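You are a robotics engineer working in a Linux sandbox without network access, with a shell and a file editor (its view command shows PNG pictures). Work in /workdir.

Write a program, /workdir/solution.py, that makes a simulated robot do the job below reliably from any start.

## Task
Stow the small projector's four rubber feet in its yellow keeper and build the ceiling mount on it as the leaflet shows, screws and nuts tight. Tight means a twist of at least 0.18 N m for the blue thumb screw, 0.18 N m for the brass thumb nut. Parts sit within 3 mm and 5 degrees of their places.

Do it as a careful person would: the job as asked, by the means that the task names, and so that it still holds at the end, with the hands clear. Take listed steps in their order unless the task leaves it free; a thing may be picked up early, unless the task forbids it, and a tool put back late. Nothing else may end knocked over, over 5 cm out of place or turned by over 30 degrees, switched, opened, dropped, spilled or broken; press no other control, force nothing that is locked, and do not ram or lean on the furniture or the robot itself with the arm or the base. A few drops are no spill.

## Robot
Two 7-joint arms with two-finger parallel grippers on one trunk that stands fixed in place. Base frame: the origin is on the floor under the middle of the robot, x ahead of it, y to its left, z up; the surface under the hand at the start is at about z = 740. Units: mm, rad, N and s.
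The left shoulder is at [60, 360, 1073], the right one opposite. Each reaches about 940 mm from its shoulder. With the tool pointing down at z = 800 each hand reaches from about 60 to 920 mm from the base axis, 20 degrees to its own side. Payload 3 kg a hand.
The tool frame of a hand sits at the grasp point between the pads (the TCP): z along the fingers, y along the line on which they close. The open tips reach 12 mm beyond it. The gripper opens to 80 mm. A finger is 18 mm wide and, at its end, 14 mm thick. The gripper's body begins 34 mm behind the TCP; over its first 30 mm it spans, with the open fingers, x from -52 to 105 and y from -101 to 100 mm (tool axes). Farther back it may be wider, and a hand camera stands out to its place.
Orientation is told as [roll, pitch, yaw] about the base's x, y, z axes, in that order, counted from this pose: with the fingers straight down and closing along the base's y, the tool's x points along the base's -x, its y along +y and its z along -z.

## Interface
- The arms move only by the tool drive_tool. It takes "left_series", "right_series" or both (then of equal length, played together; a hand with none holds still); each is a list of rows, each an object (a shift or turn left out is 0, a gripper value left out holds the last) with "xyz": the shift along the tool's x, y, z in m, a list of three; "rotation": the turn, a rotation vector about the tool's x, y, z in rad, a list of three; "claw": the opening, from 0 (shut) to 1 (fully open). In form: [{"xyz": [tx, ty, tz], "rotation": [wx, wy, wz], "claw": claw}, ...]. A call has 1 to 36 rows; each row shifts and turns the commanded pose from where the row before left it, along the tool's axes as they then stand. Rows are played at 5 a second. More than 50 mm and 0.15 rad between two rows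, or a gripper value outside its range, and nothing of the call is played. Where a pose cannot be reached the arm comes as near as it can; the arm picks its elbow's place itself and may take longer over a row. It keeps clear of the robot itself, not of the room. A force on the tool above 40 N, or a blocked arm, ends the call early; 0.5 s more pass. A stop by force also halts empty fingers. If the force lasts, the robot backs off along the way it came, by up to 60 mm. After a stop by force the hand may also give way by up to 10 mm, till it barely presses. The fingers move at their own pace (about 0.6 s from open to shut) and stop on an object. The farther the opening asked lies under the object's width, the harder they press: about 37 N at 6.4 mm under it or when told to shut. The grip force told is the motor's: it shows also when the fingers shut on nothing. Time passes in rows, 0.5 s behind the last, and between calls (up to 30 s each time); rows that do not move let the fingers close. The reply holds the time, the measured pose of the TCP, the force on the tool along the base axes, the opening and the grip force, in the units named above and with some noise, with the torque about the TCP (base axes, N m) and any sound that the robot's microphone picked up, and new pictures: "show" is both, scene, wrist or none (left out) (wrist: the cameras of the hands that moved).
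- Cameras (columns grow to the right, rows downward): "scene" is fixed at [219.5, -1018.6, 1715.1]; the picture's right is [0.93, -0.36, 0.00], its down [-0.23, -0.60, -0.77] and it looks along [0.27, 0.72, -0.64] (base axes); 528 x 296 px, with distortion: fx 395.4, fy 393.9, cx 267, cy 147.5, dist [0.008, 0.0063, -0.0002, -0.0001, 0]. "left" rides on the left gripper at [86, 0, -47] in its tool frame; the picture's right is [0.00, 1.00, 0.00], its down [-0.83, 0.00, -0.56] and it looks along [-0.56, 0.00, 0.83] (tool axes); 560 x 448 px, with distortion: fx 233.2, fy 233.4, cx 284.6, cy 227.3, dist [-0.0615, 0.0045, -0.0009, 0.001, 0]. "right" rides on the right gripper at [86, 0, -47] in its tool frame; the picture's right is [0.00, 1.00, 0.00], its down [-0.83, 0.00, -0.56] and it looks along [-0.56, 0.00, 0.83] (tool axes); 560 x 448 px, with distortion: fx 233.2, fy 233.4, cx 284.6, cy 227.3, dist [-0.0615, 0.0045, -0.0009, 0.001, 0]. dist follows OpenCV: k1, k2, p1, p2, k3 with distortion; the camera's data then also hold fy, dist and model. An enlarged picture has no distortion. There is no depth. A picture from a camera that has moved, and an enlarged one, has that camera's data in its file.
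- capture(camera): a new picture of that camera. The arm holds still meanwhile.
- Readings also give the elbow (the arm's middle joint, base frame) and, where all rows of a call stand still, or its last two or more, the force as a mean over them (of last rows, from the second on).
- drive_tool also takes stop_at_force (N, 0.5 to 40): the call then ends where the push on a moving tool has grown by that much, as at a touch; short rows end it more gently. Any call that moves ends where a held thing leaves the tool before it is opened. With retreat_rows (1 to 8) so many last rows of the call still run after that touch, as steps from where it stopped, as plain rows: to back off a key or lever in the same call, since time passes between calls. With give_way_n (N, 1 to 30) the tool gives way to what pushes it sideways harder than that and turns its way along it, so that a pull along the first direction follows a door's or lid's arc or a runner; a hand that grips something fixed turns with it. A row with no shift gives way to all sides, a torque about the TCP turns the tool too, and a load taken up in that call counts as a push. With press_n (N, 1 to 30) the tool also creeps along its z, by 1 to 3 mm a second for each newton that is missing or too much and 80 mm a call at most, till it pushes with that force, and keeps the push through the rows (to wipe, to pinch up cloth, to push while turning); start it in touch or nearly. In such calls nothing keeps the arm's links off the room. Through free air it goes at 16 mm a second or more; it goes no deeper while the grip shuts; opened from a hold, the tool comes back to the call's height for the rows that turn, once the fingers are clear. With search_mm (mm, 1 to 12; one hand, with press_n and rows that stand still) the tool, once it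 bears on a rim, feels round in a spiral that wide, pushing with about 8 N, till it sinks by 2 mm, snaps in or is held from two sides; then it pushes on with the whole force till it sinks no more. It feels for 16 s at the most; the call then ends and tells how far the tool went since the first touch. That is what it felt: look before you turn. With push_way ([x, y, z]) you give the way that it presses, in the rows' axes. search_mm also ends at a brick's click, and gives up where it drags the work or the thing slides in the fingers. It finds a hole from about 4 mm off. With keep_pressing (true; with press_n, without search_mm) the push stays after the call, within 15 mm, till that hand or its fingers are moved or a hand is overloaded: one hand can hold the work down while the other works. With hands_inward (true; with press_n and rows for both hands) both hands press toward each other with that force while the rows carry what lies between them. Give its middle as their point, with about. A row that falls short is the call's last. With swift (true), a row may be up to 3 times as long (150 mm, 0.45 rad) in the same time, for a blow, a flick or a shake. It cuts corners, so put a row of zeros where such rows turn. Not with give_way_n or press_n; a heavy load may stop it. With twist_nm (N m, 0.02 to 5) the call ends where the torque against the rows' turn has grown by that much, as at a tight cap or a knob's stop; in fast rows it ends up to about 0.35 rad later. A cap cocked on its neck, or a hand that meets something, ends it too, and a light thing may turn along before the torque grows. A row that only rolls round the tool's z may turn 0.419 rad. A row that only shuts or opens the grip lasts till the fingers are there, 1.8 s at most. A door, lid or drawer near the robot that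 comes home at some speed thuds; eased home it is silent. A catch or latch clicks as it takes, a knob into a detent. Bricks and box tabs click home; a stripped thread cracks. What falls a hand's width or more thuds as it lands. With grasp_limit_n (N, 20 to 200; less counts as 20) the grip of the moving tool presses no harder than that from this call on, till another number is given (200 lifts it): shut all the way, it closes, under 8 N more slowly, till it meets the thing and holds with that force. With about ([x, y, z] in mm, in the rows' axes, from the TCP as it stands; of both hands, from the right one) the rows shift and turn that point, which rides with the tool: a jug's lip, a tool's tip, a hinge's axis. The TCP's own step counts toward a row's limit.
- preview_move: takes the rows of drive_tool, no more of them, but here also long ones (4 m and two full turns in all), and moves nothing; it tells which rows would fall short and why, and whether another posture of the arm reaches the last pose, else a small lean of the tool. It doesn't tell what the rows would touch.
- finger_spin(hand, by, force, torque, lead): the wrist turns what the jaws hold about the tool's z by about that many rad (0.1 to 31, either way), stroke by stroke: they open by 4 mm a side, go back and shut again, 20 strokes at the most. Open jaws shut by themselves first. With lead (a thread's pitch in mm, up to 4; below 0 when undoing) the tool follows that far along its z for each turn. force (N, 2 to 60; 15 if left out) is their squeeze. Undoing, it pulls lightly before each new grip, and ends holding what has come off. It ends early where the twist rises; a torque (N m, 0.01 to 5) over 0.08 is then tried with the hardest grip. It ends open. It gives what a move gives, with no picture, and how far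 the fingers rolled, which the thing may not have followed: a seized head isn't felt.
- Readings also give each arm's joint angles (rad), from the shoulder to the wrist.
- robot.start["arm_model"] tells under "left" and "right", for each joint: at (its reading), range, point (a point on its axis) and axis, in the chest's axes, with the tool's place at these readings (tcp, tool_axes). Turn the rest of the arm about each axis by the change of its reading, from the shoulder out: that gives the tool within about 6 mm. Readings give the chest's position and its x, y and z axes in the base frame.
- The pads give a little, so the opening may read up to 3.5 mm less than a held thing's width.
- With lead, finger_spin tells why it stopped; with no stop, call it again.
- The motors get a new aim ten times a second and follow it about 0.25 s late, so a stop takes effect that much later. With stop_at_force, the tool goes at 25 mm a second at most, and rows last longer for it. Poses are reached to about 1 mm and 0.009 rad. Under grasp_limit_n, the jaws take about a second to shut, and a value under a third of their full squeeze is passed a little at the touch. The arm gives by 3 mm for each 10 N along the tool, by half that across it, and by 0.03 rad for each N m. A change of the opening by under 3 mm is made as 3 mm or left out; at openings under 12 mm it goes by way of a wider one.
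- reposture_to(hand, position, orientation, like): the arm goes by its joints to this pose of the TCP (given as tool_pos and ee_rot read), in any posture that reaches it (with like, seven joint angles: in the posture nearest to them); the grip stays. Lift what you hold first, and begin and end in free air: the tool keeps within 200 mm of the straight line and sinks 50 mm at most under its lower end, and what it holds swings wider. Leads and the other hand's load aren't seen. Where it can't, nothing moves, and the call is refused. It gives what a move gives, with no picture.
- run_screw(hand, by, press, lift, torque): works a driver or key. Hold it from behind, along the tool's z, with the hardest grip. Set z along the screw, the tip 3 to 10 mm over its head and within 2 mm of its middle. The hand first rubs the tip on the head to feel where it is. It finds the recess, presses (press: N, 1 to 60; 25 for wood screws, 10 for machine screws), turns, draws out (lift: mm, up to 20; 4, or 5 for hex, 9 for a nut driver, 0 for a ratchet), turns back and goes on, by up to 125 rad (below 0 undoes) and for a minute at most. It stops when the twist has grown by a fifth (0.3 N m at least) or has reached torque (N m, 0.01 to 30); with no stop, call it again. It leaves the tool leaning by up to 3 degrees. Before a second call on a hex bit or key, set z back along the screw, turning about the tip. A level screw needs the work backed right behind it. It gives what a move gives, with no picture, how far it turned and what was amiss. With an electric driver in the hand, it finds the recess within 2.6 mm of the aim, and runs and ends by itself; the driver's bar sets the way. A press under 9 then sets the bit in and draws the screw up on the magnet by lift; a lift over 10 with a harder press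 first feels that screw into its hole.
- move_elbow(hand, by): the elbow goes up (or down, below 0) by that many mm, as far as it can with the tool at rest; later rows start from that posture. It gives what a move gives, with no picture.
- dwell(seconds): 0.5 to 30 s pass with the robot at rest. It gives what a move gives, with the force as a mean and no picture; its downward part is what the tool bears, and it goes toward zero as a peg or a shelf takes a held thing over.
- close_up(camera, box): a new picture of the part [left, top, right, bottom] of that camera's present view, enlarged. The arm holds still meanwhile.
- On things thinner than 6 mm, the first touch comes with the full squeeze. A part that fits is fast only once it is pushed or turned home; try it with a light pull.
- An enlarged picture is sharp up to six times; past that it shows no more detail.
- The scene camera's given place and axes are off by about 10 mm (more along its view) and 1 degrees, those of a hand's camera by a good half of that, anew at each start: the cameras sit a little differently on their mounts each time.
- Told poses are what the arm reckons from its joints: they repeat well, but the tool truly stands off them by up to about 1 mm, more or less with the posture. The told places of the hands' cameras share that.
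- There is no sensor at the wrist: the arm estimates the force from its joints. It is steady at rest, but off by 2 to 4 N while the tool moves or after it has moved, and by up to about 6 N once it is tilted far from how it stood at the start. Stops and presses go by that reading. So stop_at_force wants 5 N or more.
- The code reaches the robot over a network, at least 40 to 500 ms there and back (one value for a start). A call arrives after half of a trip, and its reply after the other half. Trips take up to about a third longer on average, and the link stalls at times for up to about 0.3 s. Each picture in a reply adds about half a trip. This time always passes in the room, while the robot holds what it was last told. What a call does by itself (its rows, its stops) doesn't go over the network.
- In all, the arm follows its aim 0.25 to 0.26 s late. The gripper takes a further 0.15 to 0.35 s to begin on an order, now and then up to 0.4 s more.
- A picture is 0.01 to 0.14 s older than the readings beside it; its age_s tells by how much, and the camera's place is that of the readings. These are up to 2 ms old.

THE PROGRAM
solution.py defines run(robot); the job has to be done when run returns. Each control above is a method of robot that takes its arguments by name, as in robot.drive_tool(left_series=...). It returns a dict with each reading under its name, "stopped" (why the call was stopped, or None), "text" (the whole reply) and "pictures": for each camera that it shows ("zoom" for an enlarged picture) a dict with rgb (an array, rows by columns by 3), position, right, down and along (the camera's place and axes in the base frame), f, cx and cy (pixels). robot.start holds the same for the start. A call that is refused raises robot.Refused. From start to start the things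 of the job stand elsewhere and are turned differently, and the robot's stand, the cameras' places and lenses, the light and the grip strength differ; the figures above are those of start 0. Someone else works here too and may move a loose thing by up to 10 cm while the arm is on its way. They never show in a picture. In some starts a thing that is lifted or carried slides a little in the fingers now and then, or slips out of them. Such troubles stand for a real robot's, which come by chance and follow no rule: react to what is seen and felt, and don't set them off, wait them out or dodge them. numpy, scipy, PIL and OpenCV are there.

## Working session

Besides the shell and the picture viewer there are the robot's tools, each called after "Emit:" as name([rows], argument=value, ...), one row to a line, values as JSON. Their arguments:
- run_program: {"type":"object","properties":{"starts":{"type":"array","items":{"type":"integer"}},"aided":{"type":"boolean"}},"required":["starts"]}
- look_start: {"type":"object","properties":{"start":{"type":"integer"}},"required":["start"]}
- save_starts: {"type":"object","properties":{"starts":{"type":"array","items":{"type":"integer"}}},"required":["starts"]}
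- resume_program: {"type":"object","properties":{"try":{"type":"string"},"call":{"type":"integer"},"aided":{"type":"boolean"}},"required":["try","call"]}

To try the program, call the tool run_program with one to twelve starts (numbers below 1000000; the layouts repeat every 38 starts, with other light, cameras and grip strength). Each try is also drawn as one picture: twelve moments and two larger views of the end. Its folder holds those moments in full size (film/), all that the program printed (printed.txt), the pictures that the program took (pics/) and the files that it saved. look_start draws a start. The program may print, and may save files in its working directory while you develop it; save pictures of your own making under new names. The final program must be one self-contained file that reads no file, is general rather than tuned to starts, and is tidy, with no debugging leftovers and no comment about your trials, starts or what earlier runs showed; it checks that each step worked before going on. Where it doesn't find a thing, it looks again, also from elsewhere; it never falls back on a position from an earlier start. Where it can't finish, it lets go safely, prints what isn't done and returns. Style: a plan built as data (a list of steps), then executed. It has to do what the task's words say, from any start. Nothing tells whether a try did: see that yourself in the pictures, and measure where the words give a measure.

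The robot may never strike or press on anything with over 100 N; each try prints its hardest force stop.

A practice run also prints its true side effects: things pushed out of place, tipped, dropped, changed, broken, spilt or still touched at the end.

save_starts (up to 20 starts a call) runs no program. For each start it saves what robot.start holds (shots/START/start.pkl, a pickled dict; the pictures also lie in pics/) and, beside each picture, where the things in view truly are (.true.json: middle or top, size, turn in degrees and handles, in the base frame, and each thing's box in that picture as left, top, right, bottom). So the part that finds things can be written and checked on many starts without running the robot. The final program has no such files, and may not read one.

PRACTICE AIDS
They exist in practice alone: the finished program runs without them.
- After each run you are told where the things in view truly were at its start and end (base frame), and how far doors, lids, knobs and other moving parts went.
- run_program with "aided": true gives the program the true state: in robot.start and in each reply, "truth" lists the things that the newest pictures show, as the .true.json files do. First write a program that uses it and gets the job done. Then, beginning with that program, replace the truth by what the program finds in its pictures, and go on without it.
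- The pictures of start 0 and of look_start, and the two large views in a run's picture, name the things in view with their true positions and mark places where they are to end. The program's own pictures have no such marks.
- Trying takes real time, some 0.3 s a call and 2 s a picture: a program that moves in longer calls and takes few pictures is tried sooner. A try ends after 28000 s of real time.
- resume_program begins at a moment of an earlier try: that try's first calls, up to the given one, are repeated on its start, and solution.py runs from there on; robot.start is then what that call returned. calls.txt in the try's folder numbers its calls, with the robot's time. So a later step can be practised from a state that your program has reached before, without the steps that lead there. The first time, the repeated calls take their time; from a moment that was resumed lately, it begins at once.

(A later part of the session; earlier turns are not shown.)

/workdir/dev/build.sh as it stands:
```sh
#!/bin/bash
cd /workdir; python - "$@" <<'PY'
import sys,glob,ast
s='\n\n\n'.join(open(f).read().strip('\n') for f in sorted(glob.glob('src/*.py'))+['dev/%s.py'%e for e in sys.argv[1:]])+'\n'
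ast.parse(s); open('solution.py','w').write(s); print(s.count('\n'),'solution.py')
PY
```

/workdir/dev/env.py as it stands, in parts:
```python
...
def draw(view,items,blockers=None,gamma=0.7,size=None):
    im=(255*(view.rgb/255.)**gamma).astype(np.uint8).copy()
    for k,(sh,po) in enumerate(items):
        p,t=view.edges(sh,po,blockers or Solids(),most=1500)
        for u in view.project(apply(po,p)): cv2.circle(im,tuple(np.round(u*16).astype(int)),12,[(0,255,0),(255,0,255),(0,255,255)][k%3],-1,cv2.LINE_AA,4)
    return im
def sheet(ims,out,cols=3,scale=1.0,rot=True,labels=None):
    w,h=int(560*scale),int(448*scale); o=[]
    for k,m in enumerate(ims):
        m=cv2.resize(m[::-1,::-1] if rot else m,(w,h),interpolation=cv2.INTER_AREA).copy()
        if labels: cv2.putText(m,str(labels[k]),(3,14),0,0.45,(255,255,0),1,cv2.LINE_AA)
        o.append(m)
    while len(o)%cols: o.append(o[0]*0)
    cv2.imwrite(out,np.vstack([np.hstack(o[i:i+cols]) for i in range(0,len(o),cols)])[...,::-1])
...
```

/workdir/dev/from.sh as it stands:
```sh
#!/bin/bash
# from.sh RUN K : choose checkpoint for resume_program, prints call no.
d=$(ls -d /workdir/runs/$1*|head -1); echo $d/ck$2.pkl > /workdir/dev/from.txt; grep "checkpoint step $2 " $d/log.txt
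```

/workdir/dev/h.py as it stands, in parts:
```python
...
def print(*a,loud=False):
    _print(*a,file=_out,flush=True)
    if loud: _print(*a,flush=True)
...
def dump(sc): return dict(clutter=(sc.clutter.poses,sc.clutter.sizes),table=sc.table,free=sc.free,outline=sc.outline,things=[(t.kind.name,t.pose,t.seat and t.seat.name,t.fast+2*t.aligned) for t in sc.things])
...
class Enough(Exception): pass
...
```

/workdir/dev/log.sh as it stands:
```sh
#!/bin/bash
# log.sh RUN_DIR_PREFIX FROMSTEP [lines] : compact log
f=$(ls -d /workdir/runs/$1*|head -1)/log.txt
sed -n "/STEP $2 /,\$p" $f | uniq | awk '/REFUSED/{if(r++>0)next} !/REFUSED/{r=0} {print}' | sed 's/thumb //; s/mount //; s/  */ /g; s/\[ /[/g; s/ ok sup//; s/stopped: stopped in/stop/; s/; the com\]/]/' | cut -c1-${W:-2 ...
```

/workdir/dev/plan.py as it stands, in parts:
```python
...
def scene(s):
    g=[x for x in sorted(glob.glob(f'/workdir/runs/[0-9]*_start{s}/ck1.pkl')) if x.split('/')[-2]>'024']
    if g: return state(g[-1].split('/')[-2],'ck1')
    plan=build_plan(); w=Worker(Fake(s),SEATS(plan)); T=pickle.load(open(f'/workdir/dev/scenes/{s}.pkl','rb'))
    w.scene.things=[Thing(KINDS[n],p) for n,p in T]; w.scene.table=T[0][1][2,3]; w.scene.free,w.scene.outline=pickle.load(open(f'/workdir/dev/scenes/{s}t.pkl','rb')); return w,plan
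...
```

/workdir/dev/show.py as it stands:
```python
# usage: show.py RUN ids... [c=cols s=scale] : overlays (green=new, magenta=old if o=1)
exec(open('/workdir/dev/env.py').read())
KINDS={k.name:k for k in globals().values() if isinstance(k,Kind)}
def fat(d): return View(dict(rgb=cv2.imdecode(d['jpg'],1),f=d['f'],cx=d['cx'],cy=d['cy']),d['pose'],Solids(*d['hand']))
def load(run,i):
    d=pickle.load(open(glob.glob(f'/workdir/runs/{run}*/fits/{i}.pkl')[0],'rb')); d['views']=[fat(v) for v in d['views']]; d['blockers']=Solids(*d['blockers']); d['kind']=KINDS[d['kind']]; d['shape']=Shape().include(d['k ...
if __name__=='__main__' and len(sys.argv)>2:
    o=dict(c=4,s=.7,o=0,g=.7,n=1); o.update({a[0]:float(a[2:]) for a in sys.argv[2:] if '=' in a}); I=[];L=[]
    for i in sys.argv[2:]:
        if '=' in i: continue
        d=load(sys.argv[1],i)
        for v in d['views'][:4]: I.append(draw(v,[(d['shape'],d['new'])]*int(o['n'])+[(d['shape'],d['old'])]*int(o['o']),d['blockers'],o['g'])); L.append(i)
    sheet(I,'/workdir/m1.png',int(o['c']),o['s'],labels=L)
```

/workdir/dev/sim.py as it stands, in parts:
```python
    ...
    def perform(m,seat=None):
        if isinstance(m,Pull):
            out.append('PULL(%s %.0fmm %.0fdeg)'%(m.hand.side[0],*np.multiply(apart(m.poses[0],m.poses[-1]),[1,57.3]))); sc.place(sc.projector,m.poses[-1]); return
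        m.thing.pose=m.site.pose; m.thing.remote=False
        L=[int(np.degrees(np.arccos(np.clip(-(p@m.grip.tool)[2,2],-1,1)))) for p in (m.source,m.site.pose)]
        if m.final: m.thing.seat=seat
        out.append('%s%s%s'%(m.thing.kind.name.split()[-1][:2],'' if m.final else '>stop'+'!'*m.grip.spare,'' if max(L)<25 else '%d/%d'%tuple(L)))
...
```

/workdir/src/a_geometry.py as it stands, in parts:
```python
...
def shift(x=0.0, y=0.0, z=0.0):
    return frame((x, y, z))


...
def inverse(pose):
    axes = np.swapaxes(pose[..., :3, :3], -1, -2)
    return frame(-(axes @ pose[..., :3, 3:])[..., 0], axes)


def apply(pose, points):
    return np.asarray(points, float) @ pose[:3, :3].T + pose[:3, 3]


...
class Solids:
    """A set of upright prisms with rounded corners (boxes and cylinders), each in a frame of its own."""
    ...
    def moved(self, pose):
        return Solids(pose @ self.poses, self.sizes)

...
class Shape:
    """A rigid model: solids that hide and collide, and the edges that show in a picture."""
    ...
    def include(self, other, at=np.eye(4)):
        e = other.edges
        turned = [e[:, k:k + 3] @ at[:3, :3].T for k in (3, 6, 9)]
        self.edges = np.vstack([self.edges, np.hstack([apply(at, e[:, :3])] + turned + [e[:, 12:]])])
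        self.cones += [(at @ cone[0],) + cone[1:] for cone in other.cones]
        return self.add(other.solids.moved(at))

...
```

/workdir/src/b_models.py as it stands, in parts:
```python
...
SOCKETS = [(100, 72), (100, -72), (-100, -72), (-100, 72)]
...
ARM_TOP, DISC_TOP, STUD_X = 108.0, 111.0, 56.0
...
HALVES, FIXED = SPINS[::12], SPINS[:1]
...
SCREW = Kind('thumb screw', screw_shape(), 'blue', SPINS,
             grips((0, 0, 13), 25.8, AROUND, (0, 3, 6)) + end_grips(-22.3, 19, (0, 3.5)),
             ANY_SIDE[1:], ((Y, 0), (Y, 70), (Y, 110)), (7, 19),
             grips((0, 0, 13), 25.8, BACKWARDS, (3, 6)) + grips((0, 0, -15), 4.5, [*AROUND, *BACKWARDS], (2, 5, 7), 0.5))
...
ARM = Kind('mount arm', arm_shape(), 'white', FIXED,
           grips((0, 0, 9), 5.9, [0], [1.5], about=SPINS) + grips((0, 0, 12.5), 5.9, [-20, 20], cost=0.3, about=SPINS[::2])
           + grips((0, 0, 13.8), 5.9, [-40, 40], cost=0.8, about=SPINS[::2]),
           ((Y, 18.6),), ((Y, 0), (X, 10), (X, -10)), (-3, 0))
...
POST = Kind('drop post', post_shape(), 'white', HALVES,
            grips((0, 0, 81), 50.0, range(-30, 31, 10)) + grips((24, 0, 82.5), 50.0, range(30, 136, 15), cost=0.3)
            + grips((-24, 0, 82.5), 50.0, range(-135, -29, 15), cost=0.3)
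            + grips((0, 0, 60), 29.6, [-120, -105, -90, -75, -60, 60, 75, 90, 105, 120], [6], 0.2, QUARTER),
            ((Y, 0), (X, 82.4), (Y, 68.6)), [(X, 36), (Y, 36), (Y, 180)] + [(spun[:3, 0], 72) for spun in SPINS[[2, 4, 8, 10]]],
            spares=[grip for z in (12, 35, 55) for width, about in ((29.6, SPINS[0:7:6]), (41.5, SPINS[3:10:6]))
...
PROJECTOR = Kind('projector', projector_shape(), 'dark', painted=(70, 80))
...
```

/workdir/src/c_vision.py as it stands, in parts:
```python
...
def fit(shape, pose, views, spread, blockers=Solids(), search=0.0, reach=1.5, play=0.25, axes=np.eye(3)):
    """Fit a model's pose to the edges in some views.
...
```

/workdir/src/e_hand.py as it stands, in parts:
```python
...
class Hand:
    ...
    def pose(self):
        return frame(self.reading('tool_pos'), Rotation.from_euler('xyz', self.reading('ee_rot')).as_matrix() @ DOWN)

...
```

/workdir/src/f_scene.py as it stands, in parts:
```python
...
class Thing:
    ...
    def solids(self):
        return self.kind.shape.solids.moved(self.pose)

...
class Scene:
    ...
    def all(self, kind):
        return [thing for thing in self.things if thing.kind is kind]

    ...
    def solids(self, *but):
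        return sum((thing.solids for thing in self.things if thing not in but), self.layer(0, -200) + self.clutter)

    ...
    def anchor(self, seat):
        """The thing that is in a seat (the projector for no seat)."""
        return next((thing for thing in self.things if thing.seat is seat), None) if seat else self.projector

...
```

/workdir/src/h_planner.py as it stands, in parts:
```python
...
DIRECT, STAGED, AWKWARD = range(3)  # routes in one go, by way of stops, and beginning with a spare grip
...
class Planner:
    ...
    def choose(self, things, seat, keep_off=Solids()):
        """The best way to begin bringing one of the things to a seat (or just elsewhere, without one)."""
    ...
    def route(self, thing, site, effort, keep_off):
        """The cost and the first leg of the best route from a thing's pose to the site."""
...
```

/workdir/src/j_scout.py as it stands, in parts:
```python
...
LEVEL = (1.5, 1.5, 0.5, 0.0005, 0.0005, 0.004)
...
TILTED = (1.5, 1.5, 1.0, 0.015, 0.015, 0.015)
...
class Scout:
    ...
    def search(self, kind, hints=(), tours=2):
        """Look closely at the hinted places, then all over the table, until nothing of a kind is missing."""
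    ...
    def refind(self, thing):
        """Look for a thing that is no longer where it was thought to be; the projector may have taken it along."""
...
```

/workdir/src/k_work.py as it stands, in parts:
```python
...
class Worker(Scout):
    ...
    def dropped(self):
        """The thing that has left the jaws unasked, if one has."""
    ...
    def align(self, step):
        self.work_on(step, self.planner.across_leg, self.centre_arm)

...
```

```bash
cd /workdir && cat > dev/x8.py <<'E'
def HOOK(w,k,plan):
    if k==21 and not LOG.get('skipped'):      # leave a popped arm as it is, so that the recovery is exercised
        LOG['skipped']=1
        for t in w.scene.all(SCREW): t.aligned=True
        w.scene.anchor(plan[21].seat).aligned=False
    if k==1:
        post=w.scene.all(POST)[0]; G,S=POST.grips,POST.spares
        for width in (14,11,14):
            POST.grips=[g._replace(cost=99) for g in G]; POST.spares=[g for g in S if g.width==width]
            r=w.planner.route(post,None,AWKWARD,Solids()); POST.grips,POST.spares=G,S
            try: w.perform(r[0][1]); print('moved',width,post.middle,loud=True)
            except Setback as e:
                lost=w.dropped() or e.thing; print('setback',width,e,loud=True)
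                if w.held:
                    try: w.perform(w.planner.choose(w.held,None))
                    except Setback as e: lost=w.dropped() or e.thing; print('again',e,loud=True)
                if lost: w.refind(lost)
            post=w.scene.all(POST)[0]
        raise Enough()
LASTSTEP=29
E
bash dev/build.sh h x8; bash dev/from.sh 048_start76 21; grep -l "transfer drop post left \[825. 403\|transfer drop post left \[792.  90\|transfer drop post left \[877. 294" runs/04*/log.txt
```

```text
2764 solution.py
== checkpoint step 21 call 500 t 604.6 cpu 70
runs/043_start23/log.txt
runs/043_start33/log.txt
runs/045_start49/log.txt
```

Emit:
resume_program(try="048_start76", call=500)

```text
start 76: the program ran to its end; ended at 1585 s after 750 calls; force stops 0; side effects: none; picture: runs/050_start76/film.png
truly, at the start (base frame, mm): small projector middle [672.0, 15.0, 787.0], turned -179.0 degrees; rubber foot middle [772.0, 78.0, 838.0], turned -179.0 degrees; rubber foot middle [773.0, -66.0, 838.0], turned -179.0 degrees; rubber foot middle [572.0, 75.0, 838.0], turned -179.0 degrees; rubber foot middle [573.0, -69.0, 838.0], turned -179.0 degrees; white spacer middle [596.0, -439.0, 749.0], turned -167.0 degrees; white spacer middle [614.0, -403.0, 749.0], turned -74.0 degrees; white spacer middle [580.0, -153.0, 749.0], turned 43.0 degrees; white spacer middle [472.0, 47.0, 749.0], turned 77.0 degrees; mount arm middle [633.0, 389.0, 752.0], turned 80.0 degrees; mount arm middle [621.0, 210.0, 758.0], turned -83.0 degrees; mount disc middle [771.0, -322.0, 764.0], turned 5.0 degrees; drop post middle [794.0, 316.0, 784.0], turned -68.0 degrees; red locking pin middle [551.0, -337.0, 764.0], turned -90.0 degrees; blue thumb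 screw middle [478.0, -122.0, 753.0], turned -24.0 degrees; blue thumb screw middle [457.0, -67.0, 753.0], turned 94.0 degrees
truly, at the end (base frame, mm): small projector middle [662.0, 15.0, 787.0], turned -177.0 degrees; rubber foot middle [640.0, 86.0, 831.0], turned -161.0 degrees; rubber foot middle [604.0, 84.0, 831.0], turned 169.0 degrees; rubber foot middle [712.0, 90.0, 831.0], turned -147.0 degrees; rubber foot middle [676.0, 88.0, 831.0], turned -131.0 degrees; white spacer middle [566.0, -73.0, 838.0], turned -130.0 degrees; white spacer middle [766.0, -61.0, 838.0], turned 10.0 degrees; white spacer middle [759.0, 82.0, 838.0], turned 5.0 degrees; mount arm middle [742.0, 10.0, 846.0], turned 3.0 degrees; mount arm middle [585.0, 1.0, 849.0], turned -177.0 degrees; mount disc middle [771.0, -322.0, 764.0], turned 5.0 degrees; drop post middle [794.0, 316.0, 784.0], turned -68.0 degrees; red locking pin middle [551.0, -337.0, 764.0], turned -90.0 degrees; blue thumb screw middle [767.0, -61.0, 849.0], turned -88.0 degrees; blue thumb screw middle [758.0, 82.0, 849.0], turned 75.0 degrees; blue thumb screw middle [567.0, -73.0, 850.0], turned -68.0 degrees
ENOUGH at 25 t 1584 cpu 17 | 25:thumb screw jammed | 25:thumb screw jammed | 25:thumb screw jammed | 25:thumb screw jammed | 25:thumb screw jammed | 25:thumb screw jammed | 25:thumb screw jammed | 25:thumb screw jammed (12 events)
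```

```bash
cd /workdir; cut -c1-200 runs/050_start76/log.txt | head -70
```

```text
== checkpoint step 21 call 501 t 605.7 cpu 2
STEP 21 align thumb screw 1 in its socket
  fit#115 measure_projector projector ok sup 0.60 n 387 d [ 1.27 -0.23 -0.86] rot 0.2
   gap 22.7 grip 26.0
  fit#116 measure_projector projector ok sup 0.60/0.62 n 383 d [0.17 0.14 0.17] rot 0.1
   arm offset 0.42
== checkpoint step 25 call 514 t 621.1 cpu 3
STEP 25 run_down thumb screw 2 in its socket
  fit#117 measure_projector projector ok sup 0.61/0.64 n 392 d [-0.43  0.03 -0.45] rot 0.4
  fit#118 measure_site spacer UNCLEAR sup 0.00 n 0 d [0. 0. 0.] rot 0.0
  fit#119 measure_seated thumb screw ok sup 0.78 n 116 d [ 0.18 -0.54  0.54] rot 0.9
   sits True out 3.74 aside 0.57 angle 0.9
   strokes 15 25/-6 *0/-5 -10/8 9/-6 *-6/11 2/-15 -16/1 -2/2 35/-8 *25/-1 *32/5 *35/-6 -51/1 -49/-8 -44/-1 [-0.2  0.9  1.4]
 SETBACK sb1 call 586: the thumb screw jammed @ run_down>screw_down
== checkpoint step 22 call 587 t 713.5 cpu 3
STEP 22 align thumb screw 2 in its socket
  fit#120 measure_projector projector ok sup 0.48/0.55 n 432 d [-0.71  0.56 -0.35] rot 0.2
   gap 22.3 grip 26.3
  fit#121 measure_projector projector ok sup 0.61 n 425 d [-0.02 -0.41  0.23] rot 0.1
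   arm offset 0.97
STEP 25 run_down thumb screw 2 in its socket
  fit#122 measure_projector projector ok sup 0.64/0.65 n 396 d [ 0.01 -0.48  0.11] rot 0.0
  fit#123 measure_site spacer UNCLEAR sup 0.00 n 0 d [0. 0. 0.] rot 0.0
  fit#124 measure_seated thumb screw ok sup 0.76 n 116 d [ 0.17 -0.38 -0.09] rot 0.7
   sits True out 3.11 aside 0.41 angle 0.7
   strokes 7 *-3/2 *27/-8 *31/3 *28/8 -17/0 -40/-1 -39/-6 [0.1 1.1 0.8]
 SETBACK sb2 call 642: the thumb screw jammed @ run_down>screw_down
STEP 22 align thumb screw 2 in its socket
  fit#125 measure_projector projector ok sup 0.61/0.66 n 398 d [-0.63 -0.03  0.21] rot 0.3
   gap 22.7 grip 25.8
  fit#126 measure_projector projector ok sup 0.70 n 404 d [-0.23 -0.04  0.23] rot 0.1
   arm offset 0.18
STEP 25 run_down thumb screw 2 in its socket
  fit#127 measure_projector projector ok sup 0.57 n 455 d [-0.21 -0.15  0.16] rot 0.1
  fit#128 measure_site spacer ok sup 0.59/0.82 n 23 d [-0.62 -0.79  0.05] rot 0.0
  fit#129 measure_seated thumb screw ok sup 0.77 n 117 d [ 0.9   0.19 -0.66] rot 0.7
   sits True out 2.54 aside 0.92 angle 0.7
   strokes 7 *-3/0 *27/0 *30/-7 *36/9 -25/6 -24/-12 -9/5 [0.7 0.9 2.3]
 SETBACK sb3 call 700: the thumb screw jammed @ run_down>screw_down
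STEP 22 align thumb screw 2 in its socket
  fit#130 measure_projector projector ok sup 0.61/0.64 n 404 d [-0.74  0.22 -0.16] rot 0.4
   gap 22.7 grip 26.2
  fit#131 measure_projector projector ok sup 0.70 n 403 d [-0.02 -0.1  -0.04] rot 0.0
   arm offset 0.21
STEP 25 run_down thumb screw 2 in its socket
  fit#132 measure_projector projector ok sup 0.63 n 421 d [-0.12 -0.14  0.19] rot 0.3
  fit#133 measure_site spacer ok sup 0.94 n 18 d [-0.08  0.41  0.  ] rot 0.0
  fit#134 measure_seated thumb screw ok sup 0.76 n 120 d [-0.1  -0.26  1.  ] rot 0.4
   sits True out 4.20 aside 0.28 angle 0.4
   strokes 7 *-4/-12 *31/0 *24/-1 *31/-16 -32/5 -3/-2 -29/-3 [0.  0.7 2. ]
 SETBACK sb4 call 757: the thumb screw jammed @ run_down>screw_down
STEP 22 align thumb screw 2 in its socket
  fit#135 measure_projector projector ok sup 0.49 n 454 d [ 0.77 -1.54  1.27] rot 0.3
   gap 22.7 grip 25.5
  fit#136 measure_projector projector ok sup 0.44 n 461 d [-0.38  0.33 -2.01] rot 0.1
   arm offset 0.21
STEP 25 run_down thumb screw 2 in its socket
  fit#137 measure_projector projector ok sup 0.47/0.53 n 406 d [-0.66  1.34  0.78] rot 0.0
  fit#138 measure_site spacer ok sup 0.70/0.72 n 17 d [-0.2  -0.6   0.02] rot 0.0
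  fit#139 measure_seated thumb screw ok sup 0.65/0.68 n 136 d [-1.23  1.03  0.59] rot 8.9
   sits True out 3.44 aside 0.26 angle 0.4
   strokes 8 *-14/-20 28/-5 *20/-19 *17/-1 *27/0 -42/-2 -27/0 -26/-3 [-0.3  2.5  0.7]
 SETBACK sb5 call 816: the thumb screw jammed @ run_down>screw_down
STEP 22 align thumb screw 2 in its socket
  fit#140 measure_projector projector ok sup 0.51 n 468 d [-0.12  0.25 -0.32] rot 0.3
   gap 22.7 grip 26.1
  fit#141 measure_projector projector ok sup 0.51/0.55 n 467 d [-0.92  0.93 -0.32] rot 0.0
   arm offset 0.33
STEP 25 run_down thumb screw 2 in its socket
  fit#142 measure_projector projector ok sup 0.55 n 448 d [ 0.34 -0.51 -0.13] rot 0.0
```

```bash
cd /workdir && ls runs/050_start76/fits | sort -n | tail -3; python dev/show.py 050_start76 116 121 126 136 141 c=4 s=.62 n=0
```

```text
174.pkl
175.pkl
176.pkl
```

View /workdir/m1.png

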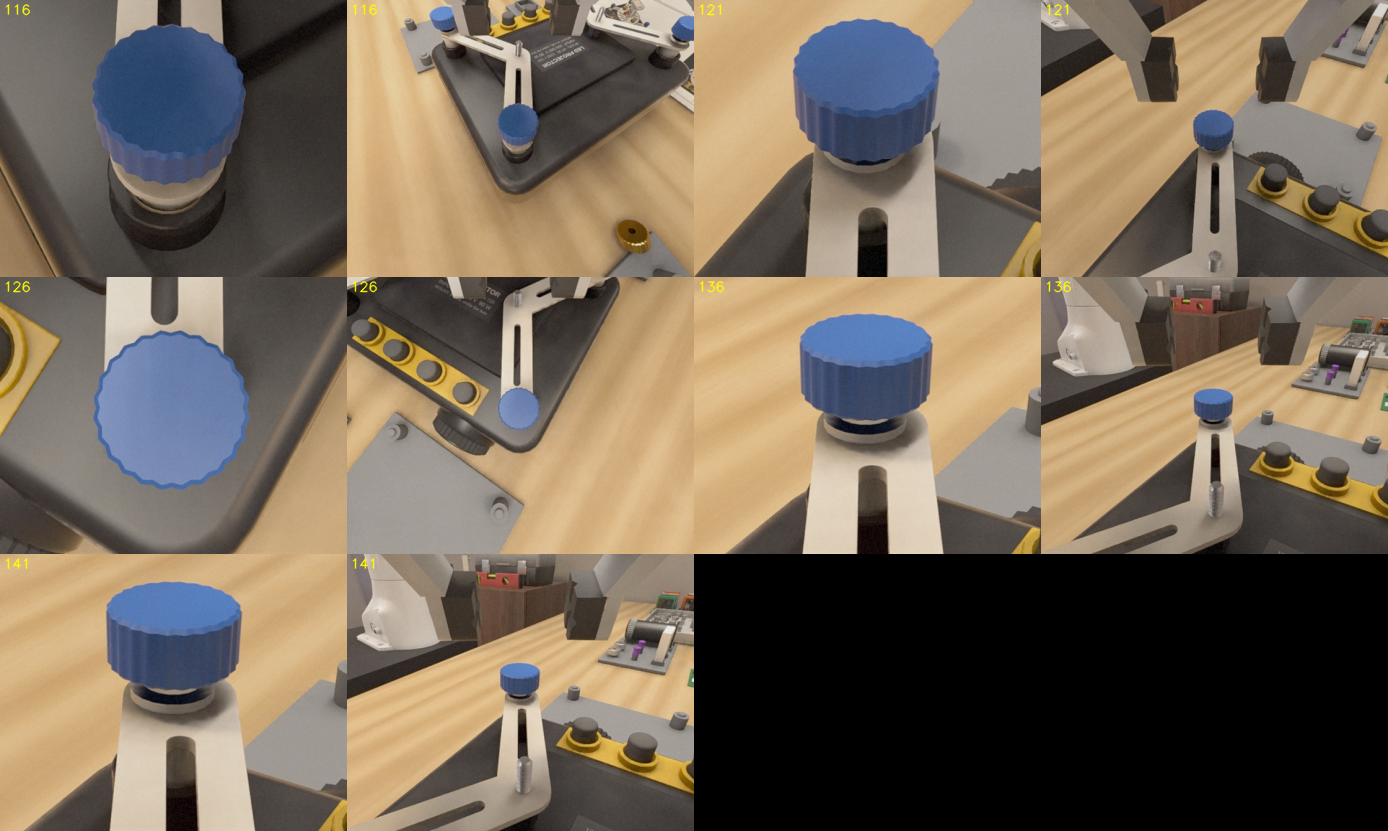

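```bash
cd /workdir && W=170 bash dev/log.sh 048_start76 11 52; grep "find#.*spacer" runs/048_start76/log.txt
```

```text
STEP 11 place spacer 1 in its socket
 sits False out -89.42 aside 336.69 angle 0.3
 transfer spacer right [596. -439. 749.] -> [573. -68. 829.] final lean [0, 0] w 16.7 cpu 58
 fit#33 sight spacer 0.84 n 173 d [0.36 0.61 0.27] rot 0.8
 gap 15.3 grip 25.8
 fit#34 measure_hold spacer 0.81 n 122 d [0.12 0.17 0.3 ] rot 0.2
 fit#35 measure_projector projector 0.75 n 341 d [-0.38 0.32 0.2 ] rot 0.0
 fit#36 measure_hold spacer 0.81 n 122 d [-0.07 0.12 -0.03] rot 0.2
 lowered NO TOUCH [0.76 -0.39 -0.04] [-2. 0.3 5. ]
 fit#37 measure_projector projector 0.80 n 294 d [0.11 -0.08 -0.76] rot 0.1
 fit#38 measure_seated spacer 0.86 n 153 d [0.52 -0.57 -0. ] rot 0.1
 sits True out -0.00 aside 0.77 angle 0.1
 fit#39 measure_seated spacer 0.85 n 153 d [0.52 -0.58 0. ] rot 0.0
== checkpoint step 12 call 274 t 315.3 cpu 59
STEP 12 place spacer 2 in its socket
 sits False out -88.87 aside 480.40 angle 0.3
 transfer spacer right [614. -403. 749.] -> [571. 76. 828.] final lean [0, 0] w 16.7 cpu 59
 fit#40 sight spacer 0.87 n 173 d [0.26 0.71 0.27] rot 0.6
 gap 15.8 grip 25.8
 fit#41 measure_hold spacer 0.83 n 143 d [0.06 0.29 0.59] rot 0.4
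 fit#42 measure_projector projector 0.78 n 484 d [0.08 -0.07 0.48] rot 0.0
 fit#43 measure_hold spacer 0.86 n 145 d [-0. 0.22 -0.11] rot 0.3
 lowered touch [-0.07 0.89 0.32] [0.6 -1.2 1.9]
 fit#44 measure_projector projector 0.80 n 392 d [-0.2 -0.47 0.05] rot 0.1
 fit#45 measure_seated spacer 0.86 n 166 d [-0.13 0.03 0.88] rot 0.1
 sits True out 0.88 aside 0.13 angle 0.1
 fit#46 measure_seated spacer 0.85 n 167 d [-0.13 0.52 0.06] rot 0.0
== checkpoint step 13 call 295 t 340.6 cpu 60
STEP 13 place spacer 3 in its socket
 sits False out -88.39 aside 300.61 angle 0.2
 transfer spacer left [472. 46. 750.] -> [771. 77. 829.] final lean [0, 0] w 16.7 cpu 60
 fit#47 sight spacer 0.89 n 173 d [-0.59 0.11 -0. ] rot 0.1
 gap 15.7 grip 26.6
 fit#48 measure_hold spacer 0.79 n 151 d [0.47 0.01 0.11] rot 0.5
 fit#49 measure_projector projector 0.77 n 460 d [-0.11 -0.13 0.35] rot 0.1
 fit#50 measure_hold spacer 0.81 n 150 d [0.15 -0.18 -0.09] rot 0.2
 lowered NO TOUCH [0.72 -0.21 0.07] [-0.4 0.5 2.1]
 fit#51 measure_projector projector 0.77 n 405 d [0.08 -0.37 -0.17] rot 0.0
 fit#52 measure_seated spacer 0.84 n 156 d [0.39 0.3 0.19] rot 0.0
 sits True out 0.19 aside 0.49 angle 0.0
 fit#53 measure_seated spacer 0.84 n 156 d [0.4 0.2 0.01] rot 0.0
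== checkpoint step 14 call 319 t 371.5 cpu 60
STEP 14 place spacer 4 in its socket
 sits False out -88.99 aside 209.81 angle 0.2
 transfer spacer right [580. -153. 749.] -> [772. -68. 829.] final lean [15, 15] w 16.7 cpu 60
 fit#54 sight spacer 0.86 n 174 d [-0.19 0.43 -0.05] rot 0.7
 gap 15.5 grip 26.1
 fit#55 measure_hold spacer 0.91 n 129 d [0. -0.25 0.23] rot 0.6
 fit#56 measure_projector projector 0.74 n 398 d [0.61 0.61 0.05] rot 0.2
 fit#57 measure_hold spacer 0.89 n 129 d [-0.03 0.03 -0.03] rot 0.1
 lowered NO TOUCH [-0.22 -0.3 0.29] [-0.2 0.9 4.2]
 fit#58 measure_projector projector 0.75 n 346 d [-0.42 0.57 -0.2 ] rot 0.2
  find#11 spacer x4 60v 4s 0.82(614,-402,748 0°) 0.81(596,-439,748 0°) 0.75(472,46,749 0°) 0.74(580,-153,749 0°) 0.17(623,502,786 90°)
```

```bash
cd /workdir && grep -h -A12 "STEP 15\|STEP 17" runs/048_start76/log.txt | cut -c1-150; python - <<'E'
exec(open('/workdir/dev/show.py').read().split("if __name__")[0])
I=[];L=[]
for run,i,k in (('048_start76',45,0),('048_start76',62,1),('048_start76',63,1),('048_start76',67,0),('048_start76',93,0),('048_start76',96,0),('048_start76',98,0),('050_start76',128,0),('050_start76',137,0)):
    try:
        d=load(run,i); v=d['views'][min(k,len(d['views'])-1)]; I.append(draw(v,[],None,.6)); L.append('%s %s'%(i,d['who']))
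    except Exception as e: print(i,e)
sheet(I,'/workdir/m1.png',3,.8,labels=L)
E
```

```text
STEP 15 place arm 1 on its spacers
   sits False out -86.96 aside 207.50 angle 97.3
 transfer mount arm left [621. 210. 759.] -> [616.   4. 848.] final lean [19, 0] w 5.9  cpu 61
  fit#61 sight mount arm ok sup 0.78 n 450 d [-0.09  0.06 -0.44] rot 0.2
   gap 5.0 grip 26.3
  fit#62 measure_hold mount arm ok sup 0.82 n 322 d [-0.03  0.32 -0.12] rot 0.2
  fit#63 measure_projector projector ok sup 0.70/0.82 n 715 d [ 0.24 -2.01  0.62] rot 0.3
  fit#64 measure_site spacer ok sup 0.90 n 152 d [-0.06 -0.1   0.02] rot 0.0
  fit#65 measure_site spacer ok sup 0.86 n 154 d [-0.01 -0.01  0.02] rot 0.0
  fit#66 measure_hold mount arm ok sup 0.86 n 322 d [0.09 0.01 0.07] rot 0.2
   lowered NO TOUCH [0.01 0.51 0.32] [-1.6  1.8  4. ]
  fit#67 measure_projector projector ok sup 0.76 n 209 d [-0.51  0.67 -0.52] rot 0.1
  fit#68 measure_site spacer UNCLEAR sup 0.73 n 13 d [ 0.03 -0.03 -0.  ] rot 0.0
--
STEP 17 place thumb screw 1 in its socket
   sits False out -93.31 aside 116.32 angle 89.9
 transfer thumb screw right [ 549. -241.  761.] -> [573. -70. 848.] final lean [14, 74] w 25.8  cpu 64
  fit#83 sight thumb screw ok sup 0.65 n 277 d [-0.15  0.03  0.25] rot 0.3
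   gap 24.5 grip 25.7
  fit#84 measure_hold thumb screw ok sup 0.66 n 241 d [ 0.27 -0.29 -0.  ] rot 0.8
  fit#85 measure_projector projector ok sup 0.73 n 443 d [-0.07  1.22 -0.02] rot 0.1
  fit#86 measure_site spacer ok sup 0.96 n 34 d [ 0.01 -0.26 -0.  ] rot 0.0
  fit#87 measure_hold thumb screw ok sup 0.80 n 239 d [-0.07 -0.14 -0.13] rot 1.0
   lowered touch [-0.37  0.65  0.14] [2.  0.  0.4]
  fit#88 measure_projector projector ok sup 0.78 n 495 d [-0.21  0.07  0.22] rot 0.0
  fit#89 measure_site spacer ok sup 0.81 n 54 d [ 0.28  0.08 -0.06] rot 0.0
  fit#90 measure_seated thumb screw ok sup 0.81 n 168 d [-0.46 -0.36 -0.15] rot 0.3
```

View /workdir/m1.png

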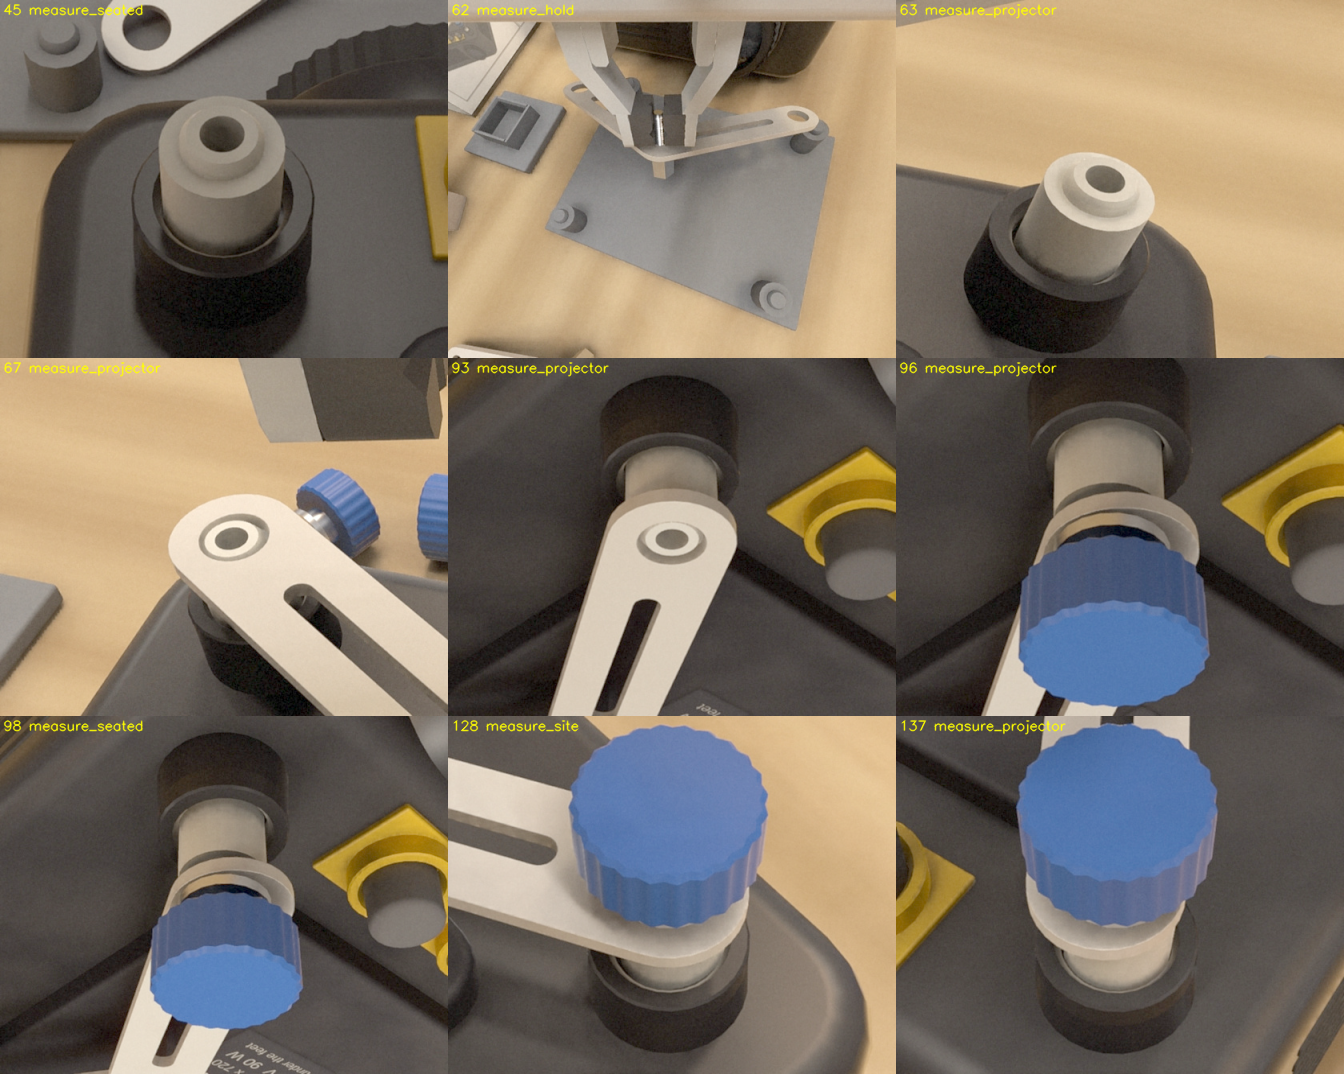

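```bash
cd /workdir && cat > dev/t.py <<'E'
exec(open('/workdir/dev/show.py').read().split("if __name__")[0])
def study(run,ids,out=None):
    D=[load(run,i) for i in ids]; V=[v for d in D for v in d['views']]; P=D[0]['new']
    f=fit(PROJECTOR.shape,P,V,LEVEL,sum((KINDS[n].shape.solids.moved(P@T) for n,T in D[0]['parts']),Solids()),3.0,2.0); P=f.pose
    rest=[KINDS[n].shape.solids.moved(P@T) for n,T in D[0]['parts'] if n=='thumb screw']
    A=P@shift(STUD_X,0,ARM_TOP)
    best=max((fit(ARM.shape,A@shift(z=z),V,(2,2,2,.03,.03,.03),sum(rest,PROJECTOR.shape.solids.moved(P)),s,2.0) for s in(0,4.) for z in(0,2)),key=evidence)
    L=inverse(A)@best.pose
    print(run,ids,'proj %.2f arm %.2f'%(f.support,best.support),'end1',apply(L,[44,72,0])-[44,72,0],'end2',apply(L,[44,-72,0])-[44,-72,0],'stud',L[:3,3])
    if out: sheet([draw(v,[(ARM.shape,best.pose)],sum(rest,Solids()),.6) for v in V[:6]],'/workdir/m1.png',3,.8)
study('048_start76',[85,88,93])
study('048_start76',[96,101,104,109,112])
study('048_start76',[116,117])
study('048_start76',[118,119,120,121,122,123])
study('048_start76',[126,129])
study('050_start76',[116,117])
for k in range(121,170,5): study('050_start76',[k,k+1],k==136)
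E
python dev/t.py
```

```text
048_start76 [85, 88, 93] proj 0.74 arm 0.80 end1 [-0.36  0.19 -0.16] end2 [-0.48  0.19 -0.12] stud [-0.42  0.23 -0.04]
048_start76 [96, 101, 104, 109, 112] proj 0.65 arm 0.61 end1 [ 1.32 -1.52  1.37] end2 [-0.17 -1.51  2.43] stud [ 0.58 -1.06  2.14]
048_start76 [116, 117] proj 0.73 arm 0.82 end1 [-0.91  1.61  0.97] end2 [-1.79  1.63  3.2 ] stud [-1.34  1.88  1.12]
048_start76 [118, 119, 120, 121, 122, 123] proj 0.74 arm 0.79 end1 [-0.68  1.71  0.32] end2 [-1.81  1.75  3.3 ] stud [-1.23  2.05  0.49]
048_start76 [126, 129] proj 0.70 arm 0.84 end1 [-1.32  1.55  0.97] end2 [-3.86  1.59  2.89] stud [-2.58  2.34  1.9 ]
050_start76 [116, 117] proj 0.75 arm 0.83 end1 [0.04 0.79 1.12] end2 [-2.24  0.81  2.71] stud [-1.08  1.49  0.99]
050_start76 [121, 122] proj 0.78 arm 0.92 end1 [ 1.33 -0.99  3.97] end2 [-1.15 -0.97  4.4 ] stud [ 0.09 -0.22  3.98]
050_start76 [126, 127] proj 0.80 arm 0.78 end1 [ 1.62 -1.45  4.6 ] end2 [-0.98 -1.42  2.86] stud [ 0.33 -0.63  3.07]
050_start76 [131, 132] proj 0.75 arm 0.83 end1 [ 2.19 -1.32  4.72] end2 [-0.63 -1.29  3.36] stud [ 0.8  -0.44  3.38]
050_start76 [136, 137] proj 0.76 arm 0.85 end1 [ 1.2  -1.54  4.11] end2 [-0.99 -1.52  3.29] stud [ 0.11 -0.86  3.12]
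050_start76 [141, 142] proj 0.80 arm 0.84 end1 [ 0.52 -1.18  4.6 ] end2 [-0.92 -1.16  3.28] stud [-0.2  -0.73  3.5 ]
050_start76 [146, 147] proj 0.81 arm 0.88 end1 [ 1.48 -1.33  4.34] end2 [-1.2  -1.3   3.02] stud [ 0.15 -0.5   3.15]
050_start76 [151, 152] proj 0.76 arm 0.86 end1 [ 0.44 -1.28  4.02] end2 [-0.99 -1.27  2.94] stud [-0.27 -0.83  2.92]
050_start76 [156, 157] proj 0.74 arm 0.89 end1 [-0.31 -1.07  4.72] end2 [-1.18 -1.06  3.59] stud [-0.74 -0.8   3.56]
050_start76 [161, 162] proj 0.79 arm 0.78 end1 [-0.11 -1.44  4.43] end2 [-1.   -1.43  2.77] stud [-0.55 -1.15  3.02]
050_start76 [166, 167] proj 0.76 arm 0.84 end1 [ 1.61 -1.97  4.35] end2 [-0.23 -1.95  4.44] stud [ 0.7  -1.4   3.66]
```

```bash
cd /workdir
cat > dev/al.py <<'E'
exec(open('/workdir/dev/show.py').read().split("if __name__")[0])
import re
def measure(run,i,n):
    d=load(run,i); V=d['views']; P=d['new']; A=HALVES[n//2]@shift(STUD_X,0,ARM_TOP); shape=Shape().include(PROJECTOR.shape); arm=None
    for name,T in d['parts']:
        if name=='mount arm' and np.linalg.norm(T[:3,3]-A[:3,3])<20: arm=T
        else: shape.include(KINDS[name].shape,T)
    f=fit(shape,P,V,LEVEL,d['blockers']+ARM.shape.solids.moved(P@arm),0.0,1.2); P2=f.pose
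    S=shape.solids.moved(P2)
    best=max((fit(ARM.shape,P2@A,V,TILTED,S,s,2.0) for s in(0,4.)),key=evidence)
    hole=np.r_[SOCKETS[n],ARM_TOP]; off=apply(inverse(P2)@best.pose@inverse(A),hole)-hole
    return off,np.linalg.norm(apply(P2,hole)-apply(P,hole)),f.support,best.support
runs=sorted(x.split('/')[-2] for x in glob.glob('/workdir/runs/04[3458]*/ck25.pkl'))[int(sys.argv[1])::2]
R=[]
for run in runs:
    txt=open(f'/workdir/runs/{run}/log.txt').read()
    for n in range(4):
        m=re.search(r'STEP %d align.*?\n(.*?)arm offset ([\d.]+)'%(21+n),txt,re.S); ids=re.findall(r'fit#(\d+) measure_projector',m.group(1))[-2:]
        try: R.append((run,n,float(m.group(2)),[measure(run,int(i),n) for i in ids]))
        except Exception as e: print(run,n,e)
pickle.dump(R,open('/tmp/al%s.pkl'%sys.argv[1],'wb'))
E
(python dev/al.py 0 & python dev/al.py 1; wait); python - <<'E'
import pickle,numpy as np
np.set_printoptions(precision=1,suppress=True,linewidth=170)
R=pickle.load(open('/tmp/al0.pkl','rb'))+pickle.load(open('/tmp/al1.pkl','rb')); print(len(R))
for k,name in enumerate(('before','after')):
    O=np.array([r[3][k][0] for r in R]); print(name,'median',np.median(O,0),'sd',O.std(0),np.histogram(np.linalg.norm(O,axis=1),np.arange(0,5.1,.5))[0],'shift',np.percentile([r[3][k][1] for r in R],[50,90,100]))
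for r in sorted(R,key=lambda r:-max(np.linalg.norm(x[0]) for x in r[3]))[:26]: print(r[0],r[1],r[2],r[3][0][0],r[3][1][0],np.round([np.linalg.norm(x[0]) for x in r[3]],1),'sup %.2f %.2f'%r[3][1][2:])
print([ (r[1],r[3][1][0]) for r in R if r[0]=='048_start76'])
E
```

```text
124
before median [0.2 0.1 1. ] sd [0.9 0.8 0.5] [ 0 17 38 50 13  4  0  0  1  1] shift [0.3 0.9 2.2]
after median [-0.   0.1  0.9] sd [0.7 0.8 0.5] [ 4 26 45 31 12  4  0  2  0  0] shift [0.3 0.7 1.9]
048_start79 0 0.04 [-3.3  0.1  3.1] [-1.4 -1.   3.2] [4.5 3.6] sup 0.76 0.92
048_start76 1 0.93 [-1.8  1.3  3.6] [-1.5  1.3  3.4] [4.3 4. ] sup 0.77 0.88
044_start22 1 0.66 [-0.7 -1.3  2.6] [ 0.7 -0.1  0.8] [3.  1.1] sup 0.71 0.72
048_start81 3 0.76 [0.3 2.3 1.6] [-1.1  1.1  1.5] [2.8 2.1] sup 0.72 0.79
044_start27 2 1.44 [-1.7 -0.9  2. ] [-1.4 -0.9  2.2] [2.8 2.8] sup 0.77 0.90
048_start76 0 0.81 [0.1 1.6 1.1] [-0.8  2.3  0.9] [1.9 2.6] sup 0.66 0.77
045_start59 1 2.08 [0.3 0.  1.1] [1.2 2.1 0.9] [1.1 2.6] sup 0.71 0.86
044_start22 2 0.17 [0.3 1.2 2. ] [0.4 1.3 2.1] [2.3 2.5] sup 0.72 0.82
043_start36 2 0.06 [-1.6 -0.8  1.8] [ 0.2 -1.5  1.2] [2.5 1.9] sup 0.69 0.81
048_start89 0 1.05 [ 1.3 -0.5  1.9] [0.3 0.1 0.6] [2.4 0.7] sup 0.87 0.89
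043_start23 1 0.64 [2.1 0.  1.2] [-0.3 -1.2  1.3] [2.4 1.8] sup 0.69 0.85
048_start86 0 0.78 [1.8 0.  1.5] [ 0.8 -0.1  1.2] [2.3 1.4] sup 0.65 0.81
043_start37 3 0.73 [-0.8  0.7  1.3] [-1.1  1.3  1.5] [1.7 2.3] sup 0.66 0.83
044_start7 1 0.22 [0.1 1.3 1.7] [-0.1  1.3  1.8] [2.1 2.3] sup 0.76 0.88
043_start33 0 0.34 [1.7 1.3 0.7] [-0.1  0.8  0.3] [2.2 0.9] sup 0.28 0.86
043_start25 0 0.95 [1.1 1.6 1. ] [1.  1.  0.3] [2.2 1.4] sup 0.67 0.84
045_start39 3 1.59 [-0.3  1.1  0.3] [-2.   0.5  0.7] [1.2 2.2] sup 0.57 0.78
048_start78 0 0.86 [0.5 1.7 0.4] [0.  2.1 0.3] [1.8 2.2] sup 0.82 0.88
048_start82 1 0.06 [ 0.8 -0.6  1. ] [ 0.4 -0.2  2.1] [1.4 2.1] sup 0.69 0.76
044_start12 1 0.6 [0.7 1.  1.6] [0.8 1.1 1.7] [2.  2.1] sup 0.73 0.88
045_start49 0 0.38 [0.9 1.5 1.2] [0.3 1.8 1. ] [2.1 2.1] sup 0.68 0.87
044_start9 1 0.2 [0.1 1.6 1.4] [-0.6  0.8  1.4] [2.1 1.7] sup 0.74 0.89
045_start16 1 0.37 [ 1.2 -1.4  0.3] [ 1.4 -1.5  0.2] [1.9 2.1] sup 0.71 0.80
045_start39 0 0.54 [ 1.3 -0.9  1.3] [-0.  -0.2  1.5] [2.  1.5] sup 0.77 0.85
048_start84 1 0.24 [1.1 1.2 1.2] [-0.5  0.5  1.3] [2.  1.5] sup 0.79 0.88
043_start35 3 0.74 [-0.9  1.6  0.2] [-1.   1.7  0.2] [1.9 2. ] sup 0.69 0.83
[(0, array([-0.8,  2.3,  0.9])), (1, array([-1.5,  1.3,  3.4])), (2, array([-0.1, -0.8,  0.9])), (3, array([0.2, 1.1, 0.5]))]
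```

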